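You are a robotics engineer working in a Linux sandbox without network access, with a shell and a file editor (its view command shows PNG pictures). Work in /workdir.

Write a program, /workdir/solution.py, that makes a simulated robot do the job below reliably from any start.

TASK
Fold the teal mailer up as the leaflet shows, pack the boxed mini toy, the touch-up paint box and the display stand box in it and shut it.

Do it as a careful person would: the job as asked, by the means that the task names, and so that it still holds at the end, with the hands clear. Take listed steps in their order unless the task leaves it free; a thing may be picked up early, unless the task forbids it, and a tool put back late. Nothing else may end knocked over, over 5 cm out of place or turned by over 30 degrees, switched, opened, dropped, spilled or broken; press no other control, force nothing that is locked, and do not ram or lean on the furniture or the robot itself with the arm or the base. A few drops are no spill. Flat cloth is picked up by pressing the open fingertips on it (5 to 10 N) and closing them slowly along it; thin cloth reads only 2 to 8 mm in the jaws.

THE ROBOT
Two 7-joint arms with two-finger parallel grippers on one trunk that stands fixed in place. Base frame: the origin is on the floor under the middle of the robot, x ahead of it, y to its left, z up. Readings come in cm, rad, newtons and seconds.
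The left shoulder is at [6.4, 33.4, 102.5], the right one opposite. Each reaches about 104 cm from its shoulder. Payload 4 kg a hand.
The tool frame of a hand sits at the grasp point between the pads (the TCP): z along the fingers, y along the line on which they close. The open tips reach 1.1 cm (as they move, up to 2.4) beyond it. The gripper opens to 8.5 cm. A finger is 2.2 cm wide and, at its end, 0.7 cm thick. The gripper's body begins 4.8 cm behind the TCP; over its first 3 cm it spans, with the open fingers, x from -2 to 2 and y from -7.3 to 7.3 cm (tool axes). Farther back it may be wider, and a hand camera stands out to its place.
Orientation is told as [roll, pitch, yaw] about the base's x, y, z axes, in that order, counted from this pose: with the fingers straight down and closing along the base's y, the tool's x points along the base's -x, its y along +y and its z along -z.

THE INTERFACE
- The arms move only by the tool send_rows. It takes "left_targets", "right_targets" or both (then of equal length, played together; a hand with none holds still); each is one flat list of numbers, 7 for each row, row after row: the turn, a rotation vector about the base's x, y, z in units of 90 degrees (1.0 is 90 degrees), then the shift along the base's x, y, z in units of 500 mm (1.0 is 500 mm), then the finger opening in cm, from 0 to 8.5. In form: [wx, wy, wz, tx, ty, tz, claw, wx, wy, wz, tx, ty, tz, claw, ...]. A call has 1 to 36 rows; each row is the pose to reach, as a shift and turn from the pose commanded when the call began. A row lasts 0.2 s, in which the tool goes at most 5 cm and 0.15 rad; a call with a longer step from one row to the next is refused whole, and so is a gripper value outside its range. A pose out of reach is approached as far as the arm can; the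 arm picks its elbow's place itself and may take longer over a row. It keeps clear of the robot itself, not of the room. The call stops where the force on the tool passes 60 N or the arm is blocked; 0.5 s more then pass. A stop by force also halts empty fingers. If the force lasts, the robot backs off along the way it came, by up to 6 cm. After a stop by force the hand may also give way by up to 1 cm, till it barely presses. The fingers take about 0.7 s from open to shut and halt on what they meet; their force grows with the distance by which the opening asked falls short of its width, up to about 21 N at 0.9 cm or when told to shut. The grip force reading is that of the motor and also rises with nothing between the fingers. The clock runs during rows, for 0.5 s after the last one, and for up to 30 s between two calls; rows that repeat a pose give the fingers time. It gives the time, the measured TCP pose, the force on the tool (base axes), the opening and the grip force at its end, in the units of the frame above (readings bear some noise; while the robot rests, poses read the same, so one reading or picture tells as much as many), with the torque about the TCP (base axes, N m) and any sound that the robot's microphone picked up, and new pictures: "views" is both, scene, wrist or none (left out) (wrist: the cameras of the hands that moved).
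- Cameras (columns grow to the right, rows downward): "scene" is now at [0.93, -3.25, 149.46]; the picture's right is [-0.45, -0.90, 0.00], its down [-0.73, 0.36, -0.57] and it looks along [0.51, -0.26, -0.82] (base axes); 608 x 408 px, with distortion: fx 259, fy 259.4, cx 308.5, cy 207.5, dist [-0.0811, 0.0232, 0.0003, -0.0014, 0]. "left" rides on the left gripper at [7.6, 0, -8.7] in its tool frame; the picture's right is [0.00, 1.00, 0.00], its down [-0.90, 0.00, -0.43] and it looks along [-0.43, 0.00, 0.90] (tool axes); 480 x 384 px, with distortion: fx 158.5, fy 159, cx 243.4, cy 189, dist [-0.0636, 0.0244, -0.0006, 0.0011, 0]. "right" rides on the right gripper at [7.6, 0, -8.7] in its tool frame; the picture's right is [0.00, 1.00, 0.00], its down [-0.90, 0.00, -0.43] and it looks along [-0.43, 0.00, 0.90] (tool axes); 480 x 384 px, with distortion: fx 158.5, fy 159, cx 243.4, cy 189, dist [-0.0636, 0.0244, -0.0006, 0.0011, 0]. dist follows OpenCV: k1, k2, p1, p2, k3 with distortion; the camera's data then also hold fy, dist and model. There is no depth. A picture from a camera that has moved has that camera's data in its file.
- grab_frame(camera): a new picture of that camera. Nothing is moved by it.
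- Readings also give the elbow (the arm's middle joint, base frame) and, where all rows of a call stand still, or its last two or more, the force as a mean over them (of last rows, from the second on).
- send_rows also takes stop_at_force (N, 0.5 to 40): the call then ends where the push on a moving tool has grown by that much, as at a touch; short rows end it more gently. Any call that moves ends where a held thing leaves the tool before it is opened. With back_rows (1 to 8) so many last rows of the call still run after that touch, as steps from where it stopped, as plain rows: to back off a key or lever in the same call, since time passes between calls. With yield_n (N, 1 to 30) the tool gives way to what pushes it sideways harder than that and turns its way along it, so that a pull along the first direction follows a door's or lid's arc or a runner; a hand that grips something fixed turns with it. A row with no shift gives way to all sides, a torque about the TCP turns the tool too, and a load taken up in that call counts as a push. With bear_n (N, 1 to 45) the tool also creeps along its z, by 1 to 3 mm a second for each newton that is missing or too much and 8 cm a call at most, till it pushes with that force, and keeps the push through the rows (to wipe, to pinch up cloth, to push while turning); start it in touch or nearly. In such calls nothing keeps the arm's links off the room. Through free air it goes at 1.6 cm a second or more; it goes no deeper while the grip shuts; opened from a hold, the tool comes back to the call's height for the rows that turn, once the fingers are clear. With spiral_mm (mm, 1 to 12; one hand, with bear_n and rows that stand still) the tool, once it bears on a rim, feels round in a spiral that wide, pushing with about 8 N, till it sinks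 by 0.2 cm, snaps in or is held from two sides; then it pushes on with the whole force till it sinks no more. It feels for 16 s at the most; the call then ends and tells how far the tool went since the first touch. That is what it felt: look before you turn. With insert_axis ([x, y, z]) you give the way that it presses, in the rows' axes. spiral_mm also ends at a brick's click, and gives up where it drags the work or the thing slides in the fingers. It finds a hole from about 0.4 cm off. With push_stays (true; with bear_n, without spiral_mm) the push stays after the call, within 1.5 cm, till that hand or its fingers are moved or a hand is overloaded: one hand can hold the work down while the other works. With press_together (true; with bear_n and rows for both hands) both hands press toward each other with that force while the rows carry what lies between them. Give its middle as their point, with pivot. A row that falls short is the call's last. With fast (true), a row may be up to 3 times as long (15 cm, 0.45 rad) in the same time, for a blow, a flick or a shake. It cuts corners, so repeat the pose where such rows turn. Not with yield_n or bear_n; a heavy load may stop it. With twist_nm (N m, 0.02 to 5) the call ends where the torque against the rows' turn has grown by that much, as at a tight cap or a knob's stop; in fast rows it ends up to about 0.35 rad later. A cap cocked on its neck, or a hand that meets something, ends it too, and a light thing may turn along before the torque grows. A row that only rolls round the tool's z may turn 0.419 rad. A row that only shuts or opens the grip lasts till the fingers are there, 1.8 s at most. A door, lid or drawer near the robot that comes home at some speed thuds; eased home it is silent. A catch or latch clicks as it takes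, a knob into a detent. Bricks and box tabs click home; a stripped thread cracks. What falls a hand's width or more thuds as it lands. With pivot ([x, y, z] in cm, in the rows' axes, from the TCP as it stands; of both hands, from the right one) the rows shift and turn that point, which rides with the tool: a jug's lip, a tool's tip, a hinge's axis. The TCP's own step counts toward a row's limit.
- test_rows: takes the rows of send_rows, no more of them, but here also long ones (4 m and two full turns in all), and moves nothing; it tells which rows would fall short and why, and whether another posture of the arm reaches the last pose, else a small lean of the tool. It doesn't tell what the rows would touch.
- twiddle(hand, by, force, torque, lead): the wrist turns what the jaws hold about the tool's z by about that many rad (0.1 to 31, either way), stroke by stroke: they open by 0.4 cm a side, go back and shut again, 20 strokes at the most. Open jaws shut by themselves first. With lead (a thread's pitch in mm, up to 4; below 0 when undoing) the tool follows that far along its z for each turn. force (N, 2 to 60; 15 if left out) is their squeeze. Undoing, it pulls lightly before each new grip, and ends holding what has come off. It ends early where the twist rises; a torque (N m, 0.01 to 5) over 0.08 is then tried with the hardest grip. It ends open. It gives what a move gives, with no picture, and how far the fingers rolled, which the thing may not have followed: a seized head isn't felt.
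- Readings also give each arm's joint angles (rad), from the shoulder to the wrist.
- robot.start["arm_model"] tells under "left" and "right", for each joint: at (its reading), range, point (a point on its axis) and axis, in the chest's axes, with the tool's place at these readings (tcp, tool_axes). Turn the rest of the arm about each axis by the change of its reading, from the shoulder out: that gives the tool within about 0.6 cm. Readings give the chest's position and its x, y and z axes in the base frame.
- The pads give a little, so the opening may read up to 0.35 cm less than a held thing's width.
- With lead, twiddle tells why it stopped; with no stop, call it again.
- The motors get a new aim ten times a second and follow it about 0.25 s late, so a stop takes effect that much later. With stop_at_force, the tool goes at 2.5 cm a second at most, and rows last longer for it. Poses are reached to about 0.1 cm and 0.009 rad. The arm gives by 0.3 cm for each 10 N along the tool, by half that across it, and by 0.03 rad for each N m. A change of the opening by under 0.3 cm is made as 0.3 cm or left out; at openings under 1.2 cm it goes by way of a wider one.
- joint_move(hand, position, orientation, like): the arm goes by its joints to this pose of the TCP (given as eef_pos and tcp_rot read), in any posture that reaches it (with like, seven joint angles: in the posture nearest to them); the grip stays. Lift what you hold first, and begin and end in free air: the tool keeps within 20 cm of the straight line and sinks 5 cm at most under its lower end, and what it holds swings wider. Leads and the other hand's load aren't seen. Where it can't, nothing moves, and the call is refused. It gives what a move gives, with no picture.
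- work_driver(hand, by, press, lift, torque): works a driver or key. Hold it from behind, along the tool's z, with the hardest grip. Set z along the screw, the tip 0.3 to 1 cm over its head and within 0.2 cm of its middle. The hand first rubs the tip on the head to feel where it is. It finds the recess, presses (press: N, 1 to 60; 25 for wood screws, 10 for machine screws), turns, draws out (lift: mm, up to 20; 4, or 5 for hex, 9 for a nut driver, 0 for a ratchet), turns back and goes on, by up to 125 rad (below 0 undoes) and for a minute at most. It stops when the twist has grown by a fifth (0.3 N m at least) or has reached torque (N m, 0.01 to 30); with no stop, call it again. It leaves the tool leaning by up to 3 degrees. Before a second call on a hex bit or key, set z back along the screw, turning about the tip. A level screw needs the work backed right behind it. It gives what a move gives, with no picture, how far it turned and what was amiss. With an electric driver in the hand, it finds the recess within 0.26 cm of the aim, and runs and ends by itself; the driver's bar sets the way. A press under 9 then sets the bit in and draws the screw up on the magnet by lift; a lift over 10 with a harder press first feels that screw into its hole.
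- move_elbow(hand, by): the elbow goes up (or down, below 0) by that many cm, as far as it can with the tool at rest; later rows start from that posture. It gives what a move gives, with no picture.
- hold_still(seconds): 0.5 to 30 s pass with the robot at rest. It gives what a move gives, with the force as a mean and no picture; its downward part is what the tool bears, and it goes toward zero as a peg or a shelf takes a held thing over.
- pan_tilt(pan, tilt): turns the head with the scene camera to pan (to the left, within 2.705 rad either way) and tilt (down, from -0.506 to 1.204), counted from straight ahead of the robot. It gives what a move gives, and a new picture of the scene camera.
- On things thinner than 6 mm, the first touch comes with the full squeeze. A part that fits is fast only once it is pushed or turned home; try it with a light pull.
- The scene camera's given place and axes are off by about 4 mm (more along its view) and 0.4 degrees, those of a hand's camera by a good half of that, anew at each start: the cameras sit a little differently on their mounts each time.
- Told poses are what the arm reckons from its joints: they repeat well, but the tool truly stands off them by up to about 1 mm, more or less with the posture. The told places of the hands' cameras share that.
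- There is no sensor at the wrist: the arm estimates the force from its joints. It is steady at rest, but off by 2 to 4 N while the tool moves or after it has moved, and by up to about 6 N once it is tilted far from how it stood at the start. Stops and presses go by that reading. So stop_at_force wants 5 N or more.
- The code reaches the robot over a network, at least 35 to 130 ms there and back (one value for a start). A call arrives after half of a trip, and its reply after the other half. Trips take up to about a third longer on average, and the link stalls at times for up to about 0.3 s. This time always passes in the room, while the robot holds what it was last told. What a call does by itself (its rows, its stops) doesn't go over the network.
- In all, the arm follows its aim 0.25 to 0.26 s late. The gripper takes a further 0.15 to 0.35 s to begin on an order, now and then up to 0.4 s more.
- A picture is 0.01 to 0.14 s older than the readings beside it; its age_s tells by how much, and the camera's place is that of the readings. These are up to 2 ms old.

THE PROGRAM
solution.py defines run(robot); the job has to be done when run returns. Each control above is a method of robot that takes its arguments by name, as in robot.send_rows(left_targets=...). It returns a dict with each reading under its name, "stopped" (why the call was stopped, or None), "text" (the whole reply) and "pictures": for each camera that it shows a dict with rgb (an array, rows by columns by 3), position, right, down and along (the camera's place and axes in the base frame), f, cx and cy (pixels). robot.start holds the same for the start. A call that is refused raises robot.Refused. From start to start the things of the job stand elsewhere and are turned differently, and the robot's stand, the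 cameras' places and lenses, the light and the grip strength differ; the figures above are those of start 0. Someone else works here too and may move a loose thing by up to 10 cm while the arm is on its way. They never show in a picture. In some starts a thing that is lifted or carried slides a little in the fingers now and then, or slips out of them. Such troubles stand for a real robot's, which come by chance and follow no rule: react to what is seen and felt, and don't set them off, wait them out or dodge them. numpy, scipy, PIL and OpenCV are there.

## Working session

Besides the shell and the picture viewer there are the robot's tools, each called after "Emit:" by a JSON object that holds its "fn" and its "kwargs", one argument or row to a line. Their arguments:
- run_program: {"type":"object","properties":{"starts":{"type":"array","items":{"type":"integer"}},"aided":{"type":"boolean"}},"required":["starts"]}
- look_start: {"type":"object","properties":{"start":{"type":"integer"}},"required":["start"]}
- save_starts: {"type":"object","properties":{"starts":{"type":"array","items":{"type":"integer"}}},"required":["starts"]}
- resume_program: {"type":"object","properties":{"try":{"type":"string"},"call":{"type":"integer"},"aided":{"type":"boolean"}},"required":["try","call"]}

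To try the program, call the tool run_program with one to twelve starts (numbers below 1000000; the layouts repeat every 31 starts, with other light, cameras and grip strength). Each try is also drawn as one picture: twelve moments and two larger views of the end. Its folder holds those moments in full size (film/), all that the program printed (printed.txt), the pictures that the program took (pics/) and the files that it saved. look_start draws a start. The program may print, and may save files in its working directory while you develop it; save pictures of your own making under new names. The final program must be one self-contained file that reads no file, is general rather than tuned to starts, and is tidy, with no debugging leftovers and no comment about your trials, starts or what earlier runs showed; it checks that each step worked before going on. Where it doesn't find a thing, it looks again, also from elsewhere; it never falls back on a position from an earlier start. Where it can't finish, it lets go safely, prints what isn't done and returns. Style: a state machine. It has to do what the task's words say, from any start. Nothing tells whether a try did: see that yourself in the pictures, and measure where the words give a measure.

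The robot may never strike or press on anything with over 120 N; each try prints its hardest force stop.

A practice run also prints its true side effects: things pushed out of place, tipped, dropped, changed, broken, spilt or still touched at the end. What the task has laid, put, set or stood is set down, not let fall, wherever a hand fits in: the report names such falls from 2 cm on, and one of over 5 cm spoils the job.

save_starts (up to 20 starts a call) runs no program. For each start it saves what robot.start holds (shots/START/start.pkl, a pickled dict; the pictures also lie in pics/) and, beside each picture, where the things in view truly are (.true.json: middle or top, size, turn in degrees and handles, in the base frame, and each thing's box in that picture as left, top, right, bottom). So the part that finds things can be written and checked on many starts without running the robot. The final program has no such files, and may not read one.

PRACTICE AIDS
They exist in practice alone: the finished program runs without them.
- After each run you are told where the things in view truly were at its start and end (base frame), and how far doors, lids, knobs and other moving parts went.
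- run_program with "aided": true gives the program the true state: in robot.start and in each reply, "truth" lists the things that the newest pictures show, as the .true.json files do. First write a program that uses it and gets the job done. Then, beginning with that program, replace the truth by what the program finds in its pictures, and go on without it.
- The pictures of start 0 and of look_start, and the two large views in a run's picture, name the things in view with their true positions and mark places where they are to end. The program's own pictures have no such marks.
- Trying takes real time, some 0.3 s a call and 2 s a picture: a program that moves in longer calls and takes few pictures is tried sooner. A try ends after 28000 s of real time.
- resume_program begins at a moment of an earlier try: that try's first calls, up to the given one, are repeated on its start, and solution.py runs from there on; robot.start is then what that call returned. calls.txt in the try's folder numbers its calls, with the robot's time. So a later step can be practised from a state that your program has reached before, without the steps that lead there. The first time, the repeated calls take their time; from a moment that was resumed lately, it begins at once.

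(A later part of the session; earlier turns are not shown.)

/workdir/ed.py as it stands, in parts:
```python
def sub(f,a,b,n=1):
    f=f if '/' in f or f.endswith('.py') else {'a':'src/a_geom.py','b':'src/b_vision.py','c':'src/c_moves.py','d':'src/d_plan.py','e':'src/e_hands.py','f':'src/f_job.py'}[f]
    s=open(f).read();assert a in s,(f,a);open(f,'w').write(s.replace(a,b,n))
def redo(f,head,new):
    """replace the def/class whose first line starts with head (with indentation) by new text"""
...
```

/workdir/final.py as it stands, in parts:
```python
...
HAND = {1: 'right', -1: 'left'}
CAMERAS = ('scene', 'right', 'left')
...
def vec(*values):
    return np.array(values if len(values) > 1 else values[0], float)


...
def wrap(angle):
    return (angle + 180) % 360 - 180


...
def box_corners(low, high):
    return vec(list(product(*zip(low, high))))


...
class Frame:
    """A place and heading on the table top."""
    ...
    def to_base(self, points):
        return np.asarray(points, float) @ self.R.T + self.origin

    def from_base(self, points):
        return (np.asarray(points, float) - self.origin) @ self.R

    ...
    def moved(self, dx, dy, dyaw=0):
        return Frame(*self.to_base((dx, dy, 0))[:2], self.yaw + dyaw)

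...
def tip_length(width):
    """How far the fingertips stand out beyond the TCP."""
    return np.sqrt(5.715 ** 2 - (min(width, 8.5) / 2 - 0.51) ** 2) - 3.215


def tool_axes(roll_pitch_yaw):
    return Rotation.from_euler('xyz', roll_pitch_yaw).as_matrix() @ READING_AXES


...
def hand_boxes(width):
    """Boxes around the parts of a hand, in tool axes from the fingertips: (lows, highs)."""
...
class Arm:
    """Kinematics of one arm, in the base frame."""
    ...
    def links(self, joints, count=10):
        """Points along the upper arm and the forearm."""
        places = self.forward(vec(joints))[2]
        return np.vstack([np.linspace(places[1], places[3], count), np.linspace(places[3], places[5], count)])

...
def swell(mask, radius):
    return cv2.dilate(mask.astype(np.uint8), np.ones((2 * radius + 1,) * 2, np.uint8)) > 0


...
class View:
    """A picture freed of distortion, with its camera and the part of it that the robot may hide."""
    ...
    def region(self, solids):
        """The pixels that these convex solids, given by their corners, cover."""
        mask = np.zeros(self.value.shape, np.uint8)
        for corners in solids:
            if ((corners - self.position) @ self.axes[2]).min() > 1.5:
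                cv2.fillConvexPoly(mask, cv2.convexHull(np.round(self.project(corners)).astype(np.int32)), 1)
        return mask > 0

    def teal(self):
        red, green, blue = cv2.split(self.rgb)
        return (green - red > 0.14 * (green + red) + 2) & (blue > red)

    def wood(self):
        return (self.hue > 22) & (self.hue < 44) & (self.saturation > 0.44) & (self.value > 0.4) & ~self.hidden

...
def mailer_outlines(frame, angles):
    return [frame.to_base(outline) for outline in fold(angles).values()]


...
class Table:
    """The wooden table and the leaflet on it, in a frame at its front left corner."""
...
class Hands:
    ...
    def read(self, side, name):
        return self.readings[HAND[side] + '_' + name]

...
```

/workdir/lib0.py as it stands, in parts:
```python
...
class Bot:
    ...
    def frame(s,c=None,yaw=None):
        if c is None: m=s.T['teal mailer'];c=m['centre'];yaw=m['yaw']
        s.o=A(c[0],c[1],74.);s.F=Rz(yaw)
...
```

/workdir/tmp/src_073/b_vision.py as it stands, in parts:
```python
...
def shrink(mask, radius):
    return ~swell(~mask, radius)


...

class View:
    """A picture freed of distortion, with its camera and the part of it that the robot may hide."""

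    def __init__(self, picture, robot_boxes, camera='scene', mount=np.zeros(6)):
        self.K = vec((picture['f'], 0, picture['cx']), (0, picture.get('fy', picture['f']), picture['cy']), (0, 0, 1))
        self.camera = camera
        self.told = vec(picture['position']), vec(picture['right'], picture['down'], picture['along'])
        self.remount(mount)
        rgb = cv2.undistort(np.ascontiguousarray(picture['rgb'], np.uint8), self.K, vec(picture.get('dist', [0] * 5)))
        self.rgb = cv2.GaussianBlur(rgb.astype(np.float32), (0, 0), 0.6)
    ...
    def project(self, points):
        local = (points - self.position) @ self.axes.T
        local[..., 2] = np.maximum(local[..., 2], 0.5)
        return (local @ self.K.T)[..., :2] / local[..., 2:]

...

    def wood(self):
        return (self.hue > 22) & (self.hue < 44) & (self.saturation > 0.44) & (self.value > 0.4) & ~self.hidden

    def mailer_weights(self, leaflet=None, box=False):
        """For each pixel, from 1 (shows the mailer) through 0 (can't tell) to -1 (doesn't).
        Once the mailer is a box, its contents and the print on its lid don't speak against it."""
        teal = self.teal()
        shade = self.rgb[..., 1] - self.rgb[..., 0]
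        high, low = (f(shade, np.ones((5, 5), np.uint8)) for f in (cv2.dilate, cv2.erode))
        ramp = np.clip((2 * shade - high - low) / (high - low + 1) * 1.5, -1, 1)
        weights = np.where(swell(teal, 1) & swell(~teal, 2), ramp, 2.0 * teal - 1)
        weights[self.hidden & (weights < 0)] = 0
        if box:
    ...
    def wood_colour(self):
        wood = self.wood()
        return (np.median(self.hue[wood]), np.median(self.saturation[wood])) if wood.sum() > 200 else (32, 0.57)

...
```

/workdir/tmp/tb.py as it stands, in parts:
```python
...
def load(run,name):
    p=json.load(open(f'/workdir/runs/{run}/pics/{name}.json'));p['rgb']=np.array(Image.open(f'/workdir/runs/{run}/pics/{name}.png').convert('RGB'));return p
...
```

View /workdir/v.png

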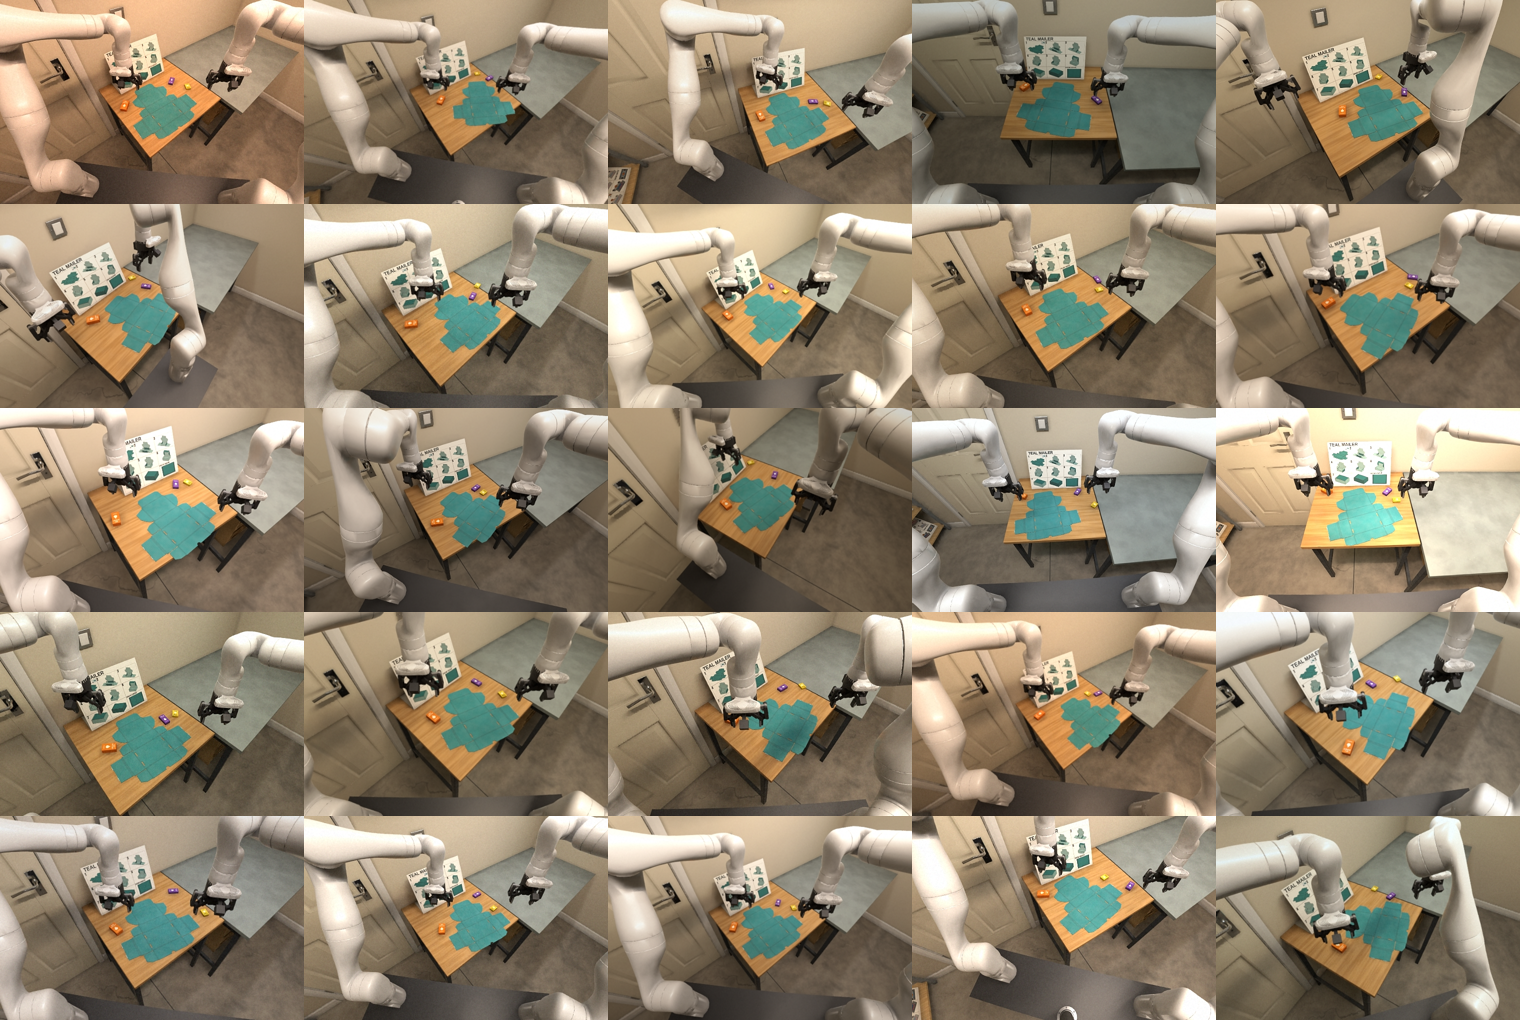

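```bash
cd /workdir && cat > tmp/tv.py <<'E'
import pickle,json,sys,time,os,numpy as np
os.chdir('/workdir')
np.set_printoptions(suppress=True,linewidth=200,precision=2)
for f in('a_geom','b_vision'): exec(open(f'src/{f}.py').read())
def start(n):
    st=pickle.load(open(f'shots/{n}/start.pkl','rb'));T={}
    for c in['scene','left','right']:
        for t in json.load(open(f'shots/{n}/pics/000_{c}.true.json'))['things']: T[t['name']]=t
    return st,T
def boxes(st):
    out=[]
    for h in HAND.values():
        a=Arm(st,h);R=tool_axes(st[h+'_tcp_rot']);w=st[h+'_gripper_width'];p=vec(st[h+'_eef_pos'])+R[:,2]*tip_length(w)
        out+=[box_corners(l-.7,hh+.7)@R.T+p for l,hh in zip(*hand_boxes(w))]
        out+=[box_corners(x-5.5,x+5.5) for x in a.links(st[h+'_joint angles'])]
    return out
ALL=[153]+list(range(31))+list(range(1000,1059))
def true_table(T):
    L=T.get('mailer leaflet')
    if not L: return None
    return Frame(*L['centre'][:2],L['yaw']).moved(-33,-48-7.75)
E
cat > tmp/tv1.py <<'E'
exec(open('/workdir/tmp/tv.py').read())
for n in ALL:
    st,T=start(n);m=T['teal mailer'];tr=Frame(*m['centre'][:2],m['yaw']);o=f'{n:4d}'
    tt=true_table(T)
    for c in CAMERAS:
        v=View(st['pictures'][c],boxes(st),c)
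        reg=v.region(mailer_outlines(tr,{}))
        ring=swell(reg,12)&~swell(reg,3)&~v.hidden&~v.teal()
        if tt is not None: ring&=v.region([tt.to_base(box_corners((1,1,0),(65,47,0)))])
        if ring.sum()<100: o+=' |           -            ';continue
        o+=' | h%4.1f s%.2f v%.2f t%.2f'%(np.median(v.hue[ring]),np.median(v.saturation[ring]),np.median(v.value[ring]),(v.teal()&reg&~v.hidden).sum()/max(1,(reg&~v.hidden).sum()))
        if c=='scene':
            o+=' w%.2f'%v.wood()[ring].mean()
            try:
                tb=Table(v,tr);e=tt.from_base(tb.frame.origin) if tt else (0,0)
                tab=' %.0fx%.0f dx%.1f dy%.1f a%.1f'%(tb.width,tb.depth,e[0],e[1],wrap(tb.frame.yaw-tt.yaw) if tt else 0)
            except Exception as ex: tab=str(ex)
    print(o,tab)
E
OMP_NUM_THREADS=1 python3 tmp/tv1.py
```

```text
 153 | h27.0 s0.66 v0.91 t0.88 w0.88 | h34.7 s0.56 v1.00 t0.93 | h31.0 s0.57 v0.91 t0.92  70x93 dx0.0 dy0.0 a0.0
   0 | h31.7 s0.58 v0.76 t0.91 w0.72 | h32.9 s0.54 v0.90 t0.93 | h32.9 s0.53 v0.90 t0.90  66x65 dx0.0 dy0.0 a0.0
   1 | h33.7 s0.52 v0.68 t0.95 w0.82 | h29.0 s0.58 v0.94 t0.93 | h34.5 s0.50 v0.67 t0.95  66x63 dx0.0 dy0.0 a0.0
   2 | h32.5 s0.57 v0.81 t0.91 w0.90 | h33.1 s0.60 v0.85 t0.94 | h33.1 s0.55 v0.97 t0.94  65x64 dx0.0 dy0.0 a0.0
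   3 | h28.6 s0.58 v0.83 t0.93 w0.99 | h32.6 s0.56 v0.98 t0.95 | h32.1 s0.54 v0.81 t0.94  67x65 dx0.3 dy-0.4 a0.0
   4 | h33.0 s0.58 v0.77 t0.94 w0.92 | h34.2 s0.58 v0.92 t0.93 | h36.4 s0.50 v1.00 t0.93  66x64 dx0.0 dy0.0 a0.0
   5 | h33.0 s0.56 v0.77 t0.92 w0.79 | h35.2 s0.50 v0.93 t0.94 | h40.2 s0.45 v1.00 t0.90  66x64 dx0.0 dy0.0 a0.0
   6 | h31.9 s0.58 v0.82 t0.91 w0.90 | h34.8 s0.50 v0.94 t0.93 | h32.0 s0.55 v0.95 t0.92  66x65 dx0.0 dy0.0 a0.0
   7 | h32.0 s0.57 v0.75 t0.90 w0.79 | h31.6 s0.58 v0.70 t0.93 | h30.4 s0.58 v0.91 t0.91  66x64 dx0.0 dy0.0 a0.0
   8 | h31.8 s0.55 v0.77 t0.92 w0.73 | h32.4 s0.54 v0.68 t0.94 | h31.9 s0.52 v0.85 t0.94  66x62 dx0.0 dy0.0 a0.0
   9 | h32.0 s0.53 v0.77 t0.94 w0.96 | h32.6 s0.54 v0.91 t0.95 | h31.1 s0.54 v0.97 t0.93  66x63 dx0.9 dy-0.3 a0.0
  10 | h31.7 s0.59 v0.69 t0.94 w0.90 | h31.6 s0.59 v0.93 t0.92 | h32.2 s0.56 v0.86 t0.92  67x64 dx0.0 dy0.0 a0.0
  11 | h31.0 s0.60 v0.73 t0.91 w0.90 | h28.7 s0.58 v0.79 t0.92 | h36.8 s0.55 v1.00 t0.92  67x63 dx0.0 dy0.0 a0.0
  12 | h30.4 s0.60 v0.80 t0.93 w0.86 | h31.1 s0.57 v0.93 t0.92 | h30.3 s0.58 v0.83 t0.93  67x63 dx0.0 dy0.0 a0.0
  13 | h31.2 s0.58 v0.70 t0.91 w0.95 | h29.8 s0.59 v0.90 t0.91 | h29.9 s0.58 v0.82 t0.93  66x64 dx3.3 dy-0.2 a1.0
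  14 | h29.7 s0.58 v0.78 t0.92 w0.87 | h32.0 s0.54 v0.88 t0.93 | h33.5 s0.51 v0.86 t0.95  66x64 dx0.0 dy0.0 a0.0
  15 | h29.9 s0.60 v0.88 t0.91 w0.91 | h31.9 s0.55 v0.93 t0.92 | h35.6 s0.49 v1.00 t0.94  66x65 dx0.0 dy0.0 a0.0
  16 | h32.7 s0.55 v0.71 t0.94 w0.78 | h32.0 s0.55 v0.78 t0.95 | h30.9 s0.56 v0.91 t0.91  66x64 dx0.0 dy0.0 a0.0
  17 | h32.4 s0.58 v0.74 t0.94 w0.75 | h33.4 s0.53 v0.91 t0.93 | h32.6 s0.54 v0.89 t0.94  66x64 dx0.0 dy0.0 a0.0
  18 | h32.6 s0.57 v0.86 t0.94 w0.74 | h30.1 s0.59 v0.93 t0.91 | h29.7 s0.56 v0.92 t0.92  66x64 dx0.0 dy0.0 a0.0
  19 | h31.1 s0.56 v0.77 t0.93 w0.99 | h32.9 s0.54 v0.75 t0.90 | h31.9 s0.53 v0.83 t0.96  65x59 dx-0.6 dy-0.3 a-1.0
  20 | h29.4 s0.54 v0.77 t0.90 w0.84 | h32.1 s0.53 v0.87 t0.94 | h34.4 s0.49 v1.00 t0.94  66x63 dx0.0 dy0.0 a0.0
  21 | h30.9 s0.58 v0.78 t0.91 w0.81 | h31.3 s0.58 v0.84 t0.92 | h32.4 s0.53 v1.00 t0.89  66x64 dx0.0 dy0.0 a0.0
  22 | h31.7 s0.59 v0.70 t0.90 w0.84 | h32.3 s0.58 v0.84 t0.93 | h31.7 s0.57 v0.94 t0.94  67x63 dx0.0 dy0.0 a0.0
  23 | h32.8 s0.58 v0.74 t0.93 w0.78 | h34.3 s0.58 v0.99 t0.94 | h30.8 s0.60 v0.97 t0.92  66x62 dx0.0 dy0.0 a0.0
  24 | h33.3 s0.55 v0.84 t0.93 w0.75 | h36.1 s0.47 v0.99 t0.93 | h35.5 s0.47 v1.00 t0.95  65x64 dx0.0 dy0.0 a0.0
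  25 | h33.3 s0.57 v0.78 t0.93 w0.68 | h35.6 s0.51 v0.96 t0.96 | h34.3 s0.53 v0.79 t0.94  65x64 dx0.0 dy0.0 a0.0
  26 | h30.4 s0.62 v0.83 t0.90 w0.77 | h34.7 s0.53 v0.94 t0.95 | h35.0 s0.54 v0.98 t0.91  66x74 dx0.0 dy0.0 a0.0
  27 | h31.0 s0.60 v0.77 t0.93 w0.93 | h32.7 s0.57 v0.86 t0.94 | h30.4 s0.60 v0.69 t0.93  67x64 dx0.0 dy0.0 a0.0
  28 | h31.2 s0.58 v0.77 t0.92 w0.72 | h30.8 s0.55 v0.88 t0.95 | h31.6 s0.54 v0.85 t0.93  66x64 dx0.0 dy0.0 a0.0
  29 | h32.6 s0.56 v0.83 t0.93 w0.89 | h32.9 s0.55 v0.88 t0.92 | h31.5 s0.52 v0.91 t0.94  65x64 dx0.0 dy0.0 a0.0
  30 | h31.4 s0.58 v0.73 t0.92 w0.87 | h31.3 s0.58 v0.97 t0.90 | h32.0 s0.54 v0.95 t0.96  66x63 dx0.0 dy0.0 a0.0
1000 | h31.1 s0.59 v0.75 t0.90 w0.75 | h30.6 s0.58 v0.80 t0.95 | h31.2 s0.55 v0.90 t0.94  66x62 dx0.0 dy0.0 a0.0
1001 | h31.4 s0.59 v0.81 t0.93 w0.95 | h30.9 s0.58 v0.93 t0.93 | h32.7 s0.52 v0.93 t0.95  66x65 dx0.2 dy-0.8 a0.5
1002 | h33.8 s0.57 v0.53 t0.94 w0.88 | h33.3 s0.53 v0.99 t0.94 | h34.5 s0.52 v0.82 t0.93  66x63 dx0.0 dy0.0 a0.0
1003 | h31.8 s0.60 v0.73 t0.93 w0.91 | h32.2 s0.58 v0.80 t0.96 | h44.6 s0.50 v1.00 t0.94  65x63 dx0.0 dy0.0 a0.0
1004 | h30.5 s0.58 v0.78 t0.90 w0.85 | h31.1 s0.54 v0.96 t0.96 | h30.9 s0.54 v1.00 t0.93  65x62 dx0.0 dy0.0 a0.0
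1005 | h32.5 s0.56 v0.82 t0.90 w0.95 | h33.6 s0.56 v0.93 t0.94 | h32.0 s0.56 v0.98 t0.93  66x63 dx3.5 dy-0.9 a2.0
1006 | h32.5 s0.58 v0.90 t0.90 w0.81 | h32.7 s0.54 v0.92 t0.92 | h31.1 s0.50 v1.00 t0.94  67x66 dx0.0 dy0.0 a0.0
1007 | h31.6 s0.60 v0.82 t0.93 w0.90 | h33.4 s0.55 v0.96 t0.93 | h32.6 s0.55 v0.85 t0.92  66x65 dx0.0 dy0.0 a0.0
1008 | h31.0 s0.59 v0.77 t0.93 w0.80 | h34.1 s0.54 v0.77 t0.96 | h30.8 s0.55 v0.90 t0.93  65x58 dx0.0 dy0.0 a0.0
1009 | h30.4 s0.56 v0.93 t0.95 w0.80 | h32.5 s0.50 v0.95 t0.97 | h39.0 s0.43 v0.99 t0.96  67x65 dx0.0 dy0.0 a0.0
1010 | h31.5 s0.57 v0.69 t0.94 w0.75 | h32.4 s0.53 v0.91 t0.92 | h28.9 s0.58 v0.85 t0.93  66x64 dx0.0 dy0.0 a0.0
1011 | h31.3 s0.61 v0.67 t0.91 w1.00 | h31.9 s0.57 v0.92 t0.91 | h30.8 s0.57 v0.90 t0.95  65x56 dx0.1 dy0.4 a-1.0
1012 | h32.8 s0.52 v0.75 t0.91 w0.82 | h30.8 s0.53 v0.84 t0.94 | h32.8 s0.48 v0.87 t0.94  65x62 dx0.0 dy0.0 a0.0
1013 | h41.3 s0.51 v1.00 t0.93 w0.56 | h33.4 s0.53 v0.90 t0.93 | h33.4 s0.51 v0.86 t0.93  66x64 dx0.0 dy0.0 a0.0
1014 | h33.1 s0.57 v0.75 t0.93 w0.86 | h31.3 s0.59 v0.95 t0.94 | h31.8 s0.56 v0.84 t0.90  65x63 dx0.0 dy0.0 a0.0
1015 | h32.2 s0.59 v0.76 t0.92 w0.79 | h33.6 s0.57 v0.76 t0.91 | h31.5 s0.57 v0.76 t0.90  66x64 dx0.0 dy0.0 a0.0
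1016 | h31.4 s0.58 v0.76 t0.93 w0.80 | h31.3 s0.55 v0.89 t0.97 | h31.6 s0.53 v0.93 t0.93  66x64 dx0.0 dy0.0 a0.0
1017 | h29.8 s0.62 v0.83 t0.90 w0.73 | h33.1 s0.56 v0.80 t0.92 | h32.1 s0.55 v0.80 t0.95  66x67 dx0.0 dy0.0 a0.0
1018 | h33.0 s0.51 v0.82 t0.92 w0.71 | h35.9 s0.45 v0.95 t0.94 | h32.9 s0.47 v0.91 t0.92  65x64 dx0.0 dy0.0 a0.0
1019 | h31.2 s0.55 v0.77 t0.92 w0.94 | h32.4 s0.53 v0.89 t0.91 | h31.8 s0.52 v0.96 t0.95  65x63 dx0.0 dy0.0 a0.0
1020 | h31.6 s0.56 v0.83 t0.93 w0.96 | h33.9 s0.56 v1.00 t0.92 | h31.6 s0.54 v0.92 t0.95  66x62 dx0.2 dy0.3 a0.0
1021 | h31.0 s0.57 v0.70 t0.90 w0.80 | h33.5 s0.49 v0.98 t0.92 | h30.8 s0.55 v0.82 t0.94  65x62 dx0.0 dy0.0 a0.0
1022 | h31.3 s0.56 v0.95 t0.92 w0.90 | h31.3 s0.53 v0.89 t0.97 | h31.7 s0.54 v0.97 t0.95  66x64 dx0.0 dy0.0 a0.0
1023 | h33.7 s0.55 v0.70 t0.93 w0.77 | h30.9 s0.60 v0.85 t0.94 | h32.5 s0.55 v0.87 t0.90  65x63 dx0.0 dy0.0 a0.0
1024 | h28.4 s0.63 v0.85 t0.90 w0.82 | h31.5 s0.56 v0.87 t0.96 | h29.7 s0.57 v0.98 t0.94  67x62 dx0.0 dy0.0 a0.0
1025 | h29.5 s0.60 v0.79 t0.91 w0.88 | h32.3 s0.55 v1.00 t0.95 | h31.5 s0.55 v0.93 t0.93  66x65 dx0.0 dy0.0 a0.0
1026 | h29.8 s0.58 v0.80 t0.91 w0.79 | h31.5 s0.53 v0.92 t0.97 | h32.0 s0.50 v0.88 t0.96  65x64 dx0.0 dy0.0 a0.0
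1027 | h30.9 s0.60 v0.86 t0.90 w0.89 | h34.5 s0.53 v0.96 t0.95 | h33.7 s0.54 v0.96 t0.95  66x64 dx0.0 dy0.0 a0.0
1028 | h31.4 s0.60 v0.70 t0.90 w0.79 | h31.8 s0.59 v0.80 t0.93 | h31.0 s0.60 v0.86 t0.93  66x63 dx0.0 dy0.0 a0.0
1029 | h32.0 s0.58 v0.92 t0.89 w0.90 | h41.7 s0.47 v1.00 t0.91 | h32.9 s0.55 v0.90 t0.94  66x65 dx0.0 dy0.0 a0.0
1030 | h30.8 s0.59 v0.87 t0.93 w0.90 | h33.2 s0.55 v0.97 t0.88 | h31.5 s0.57 v0.93 t0.92  66x65 dx0.0 dy0.0 a0.0
1031 | h31.7 s0.56 v0.85 t0.92 w0.75 | h34.8 s0.50 v0.95 t0.96 | h33.4 s0.50 v0.87 t0.95  66x64 dx0.0 dy0.0 a0.0
1032 | h34.0 s0.54 v0.87 t0.94 w0.87 | h31.8 s0.60 v0.89 t0.94 | h30.9 s0.58 v0.95 t0.94  66x65 dx0.0 dy0.0 a0.0
1033 | h31.4 s0.58 v0.67 t0.91 w0.86 | h32.1 s0.54 v0.99 t0.91 | h30.5 s0.57 v0.81 t0.91  66x63 dx0.0 dy0.0 a0.0
1034 | h28.4 s0.64 v0.82 t0.90 w0.86 | h32.2 s0.55 v0.99 t0.94 | h33.5 s0.51 v0.93 t0.93  67x72 dx0.0 dy0.0 a0.0
1035 | h30.8 s0.58 v0.75 t0.94 w0.86 | h30.1 s0.59 v0.73 t0.93 | h31.4 s0.56 v0.94 t0.94  65x63 dx0.0 dy0.0 a0.0
1036 | h30.8 s0.61 v0.84 t0.89 w0.95 | h31.2 s0.60 v0.88 t0.91 | h31.5 s0.59 v0.88 t0.95  66x65 dx3.8 dy-1.0 a2.0
1037 | h30.3 s0.55 v0.88 t0.94 w0.84 | h33.2 s0.50 v0.99 t0.93 | h34.2 s0.45 v1.00 t0.95  66x65 dx0.0 dy0.0 a0.0
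1038 | h30.5 s0.60 v0.75 t0.93 w0.88 | h31.9 s0.54 v0.97 t0.93 | h30.0 s0.58 v0.89 t0.93  66x64 dx0.0 dy0.0 a0.0
1039 | h31.5 s0.59 v0.75 t0.91 w0.78 | h34.4 s0.55 v0.99 t0.96 | h30.4 s0.60 v0.81 t0.93  67x65 dx0.0 dy0.0 a0.0
1040 | h31.1 s0.57 v0.81 t0.91 w0.74 | h35.0 s0.48 v0.99 t0.97 | h34.2 s0.51 v0.81 t0.96  66x64 dx0.0 dy0.0 a0.0
1041 | h32.5 s0.55 v0.74 t0.94 w0.74 | h32.1 s0.51 v0.92 t0.90 | h35.8 s0.48 v0.82 t0.95  66x64 dx0.0 dy0.0 a0.0
1042 | h33.4 s0.59 v0.79 t0.93 w0.99 | h32.6 s0.54 v0.99 t0.91 | h31.0 s0.57 v0.95 t0.92  65x56 dx-0.9 dy-0.2 a-0.5
1043 | h29.3 s0.61 v0.83 t0.90 w0.80 | h31.2 s0.56 v0.98 t0.95 | h33.3 s0.51 v0.99 t0.90  66x65 dx0.0 dy0.0 a0.0
1044 | h30.8 s0.58 v0.71 t0.92 w0.86 | h29.8 s0.59 v0.99 t0.92 | h33.7 s0.53 v0.83 t0.93  66x48 dx0.0 dy0.0 a0.0
1045 | h31.8 s0.56 v0.73 t0.93 w0.95 | h29.7 s0.59 v0.93 t0.95 | h31.1 s0.55 v0.85 t0.93  66x64 dx0.1 dy0.3 a0.0
1046 | h25.4 s0.67 v0.89 t0.86 w0.80 | h31.9 s0.57 v0.82 t0.94 | h34.2 s0.49 v0.99 t0.94  69x104 dx0.0 dy0.0 a0.0
1047 | h32.4 s0.55 v0.90 t0.93 w0.80 | h34.2 s0.49 v0.99 t0.92 | h33.6 s0.53 v1.00 t0.95  66x64 dx0.0 dy0.0 a0.0
1048 | h31.3 s0.55 v0.84 t0.90 w0.71 | h31.5 s0.51 v0.97 t0.96 | h32.2 s0.47 v0.76 t0.93  67x65 dx0.0 dy0.0 a0.0
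1049 | h30.4 s0.61 v0.71 t0.88 w0.69 | h30.2 s0.61 v0.87 t0.94 | h31.8 s0.56 v0.88 t0.91  66x65 dx0.0 dy0.0 a0.0
1050 | h31.4 s0.58 v0.79 t0.93 w0.91 | h32.8 s0.54 v0.99 t0.94 | h33.8 s0.56 v0.85 t0.94  66x63 dx0.0 dy0.0 a0.0
1051 | h32.5 s0.54 v0.76 t0.94 w0.72 | h32.9 s0.55 v0.88 t0.94 | h33.3 s0.49 v0.88 t0.95  66x63 dx0.0 dy0.0 a0.0
1052 | h31.8 s0.55 v0.84 t0.94 w0.81 | h33.0 s0.54 v1.00 t0.95 | h33.2 s0.49 v0.92 t0.94  66x65 dx0.0 dy0.0 a0.0
1053 | h32.4 s0.59 v0.77 t0.91 w0.82 | h32.7 s0.57 v1.00 t0.95 | h32.1 s0.51 v0.70 t0.94  66x64 dx0.0 dy0.0 a0.0
1054 | h30.9 s0.54 v0.72 t0.94 w0.67 | h31.0 s0.53 v0.86 t0.95 | h31.7 s0.51 v0.94 t0.90  66x64 dx0.0 dy0.0 a0.0
1055 | h29.5 s0.59 v0.80 t0.91 w0.84 | h30.9 s0.57 v0.98 t0.95 | h31.8 s0.54 v0.89 t0.93  66x64 dx0.0 dy0.0 a0.0
1056 | h30.0 s0.58 v0.77 t0.92 w0.92 | h31.4 s0.54 v0.89 t0.93 | h30.6 s0.54 v0.98 t0.92  65x62 dx0.0 dy0.0 a0.0
1057 | h31.7 s0.58 v0.78 t0.92 w0.83 | h32.2 s0.57 v0.95 t0.93 | h32.3 s0.56 v0.99 t0.92  65x64 dx0.0 dy0.0 a0.0
1058 | h31.9 s0.57 v0.86 t0.91 w0.89 | h35.7 s0.49 v1.00 t0.93 | h34.4 s0.49 v0.94 t0.95  65x64 dx0.0 dy0.0 a0.0
```

```bash
cd /workdir && cat ed.py; cat > tmp/p1.py <<'E'
from ed import *
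redo('b','    def wood(self):','''    def wood(self):
        """The pixels of the table's top. The light tints floor and walls too, so they are judged against
        the wood next to the mailer."""
        def like(hue, saturation, value):
            return ((self.hue > hue - 10) & (self.hue < hue + 13) & (self.saturation > saturation - 0.13)
                    & (self.value > 0.52 * value) & ~self.hidden)
        usual = like(*USUAL_WOOD)
        sample = usual & swell(shrink(self.teal(), 3), 15)
        if self.camera != 'scene' or sample.sum() < 200:
            return usual
        return like(*(np.median(layer[sample]) for layer in (self.hue, self.saturation, self.value)))
''')
sub('b','''class View:
''','''USUAL_WOOD = 32, 0.57, 0.77


class View:
''')
sub('b','if wood.sum() > 200 else (32, 0.57)','if wood.sum() > 200 else USUAL_WOOD[:2]')
E
cp -r src tmp/src_ctx14; PYTHONPATH=. python3 tmp/p1.py; sed -n 18,36p src/b_vision.py
cat > tmp/tv2.py <<'E'
exec(open('/workdir/tmp/tv.py').read())
from PIL import Image
out=[]
for n in sys.argv[1:]:
    st,T=start(n);m=T['teal mailer'];tr=Frame(*m['centre'][:2],m['yaw'])
    v=View(st['pictures']['scene'],boxes(st));t=Table(v,tr)
    print(n,'%.0fx%.0f L%.1f@%.1f'%(t.width,t.depth,t.leaflet_x,t.leaflet_foot))
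    im=v.rgb.astype(np.uint8).copy();w=v.wood();im[w]=im[w]*0.5+np.array((0,0,127))
    P=v.project(t.frame.to_base([(0,0,0),(t.width,0,0),(t.width,t.depth,0),(0,t.depth,0)])).astype(np.int32)
    cv2.polylines(im,[P],True,(255,0,0),1);out.append(im)
while len(out)%3: out.append(out[0]*0)
Image.fromarray(np.vstack([np.hstack(out[i:i+3]) for i in range(0,len(out),3)])).save('/workdir/v.png')
E
python3 tmp/tv2.py 153 1046 1013 1044 1002 26
```

```text
def sub(f,a,b,n=1):
    f=f if '/' in f or f.endswith('.py') else {'a':'src/a_geom.py','b':'src/b_vision.py','c':'src/c_moves.py','d':'src/d_plan.py','e':'src/e_hands.py','f':'src/f_job.py'}[f]
    s=open(f).read();assert a in s,(f,a);open(f,'w').write(s.replace(a,b,n))
def redo(f,head,new):
    """replace the def/class whose first line starts with head (with indentation) by new text"""
    f={'a':'src/a_geom.py','b':'src/b_vision.py','c':'src/c_moves.py','d':'src/d_plan.py','e':'src/e_hands.py','f':'src/f_job.py'}.get(f,f)
    L=open(f).read().split('\n');I=[i for i,l in enumerate(L) if l.startswith(head)];assert len(I)==1,(head,I)
    i=I[0];ind=len(head)-len(head.lstrip());j=i+1
    while j<len(L) and (not L[j].strip() or len(L[j])-len(L[j].lstrip())>ind): j+=1
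    while not L[j-1].strip(): j-=1
    if not new.strip():
        while j<len(L) and not L[j].strip(): j+=1
    L[i:j]=new.strip('\n').split('\n') if new.strip() else [];open(f,'w').write('\n'.join(L))

def enclosed(mask):
    """A mask with its narrow gaps closed and its holes filled."""
    closed = shrink(swell(mask, 2), 2).astype(np.uint8)
    rims = cv2.findContours(closed, cv2.RETR_EXTERNAL, cv2.CHAIN_APPROX_SIMPLE)[0]
    return cv2.drawContours(closed, rims, -1, 1, cv2.FILLED) > 0


USUAL_WOOD = 32, 0.57, 0.77


class View:
    """A picture freed of distortion, with its camera and the part of it that the robot may hide."""

    def __init__(self, picture, robot_boxes, camera='scene', mount=np.zeros(6)):
        self.K = vec((picture['f'], 0, picture['cx']), (0, picture.get('fy', picture['f']), picture['cy']), (0, 0, 1))
        self.camera = camera
        self.told = vec(picture['position']), vec(picture['right'], picture['down'], picture['along'])
        self.remount(mount)
153 66x64 L31.9@49.1
1046 66x63 L31.0@49.7
1013 66x64 L33.3@48.5
1044 66x48 L32.9@48.5
1002 66x64 L30.1@48.4
26 66x64 L32.5@48.6
```

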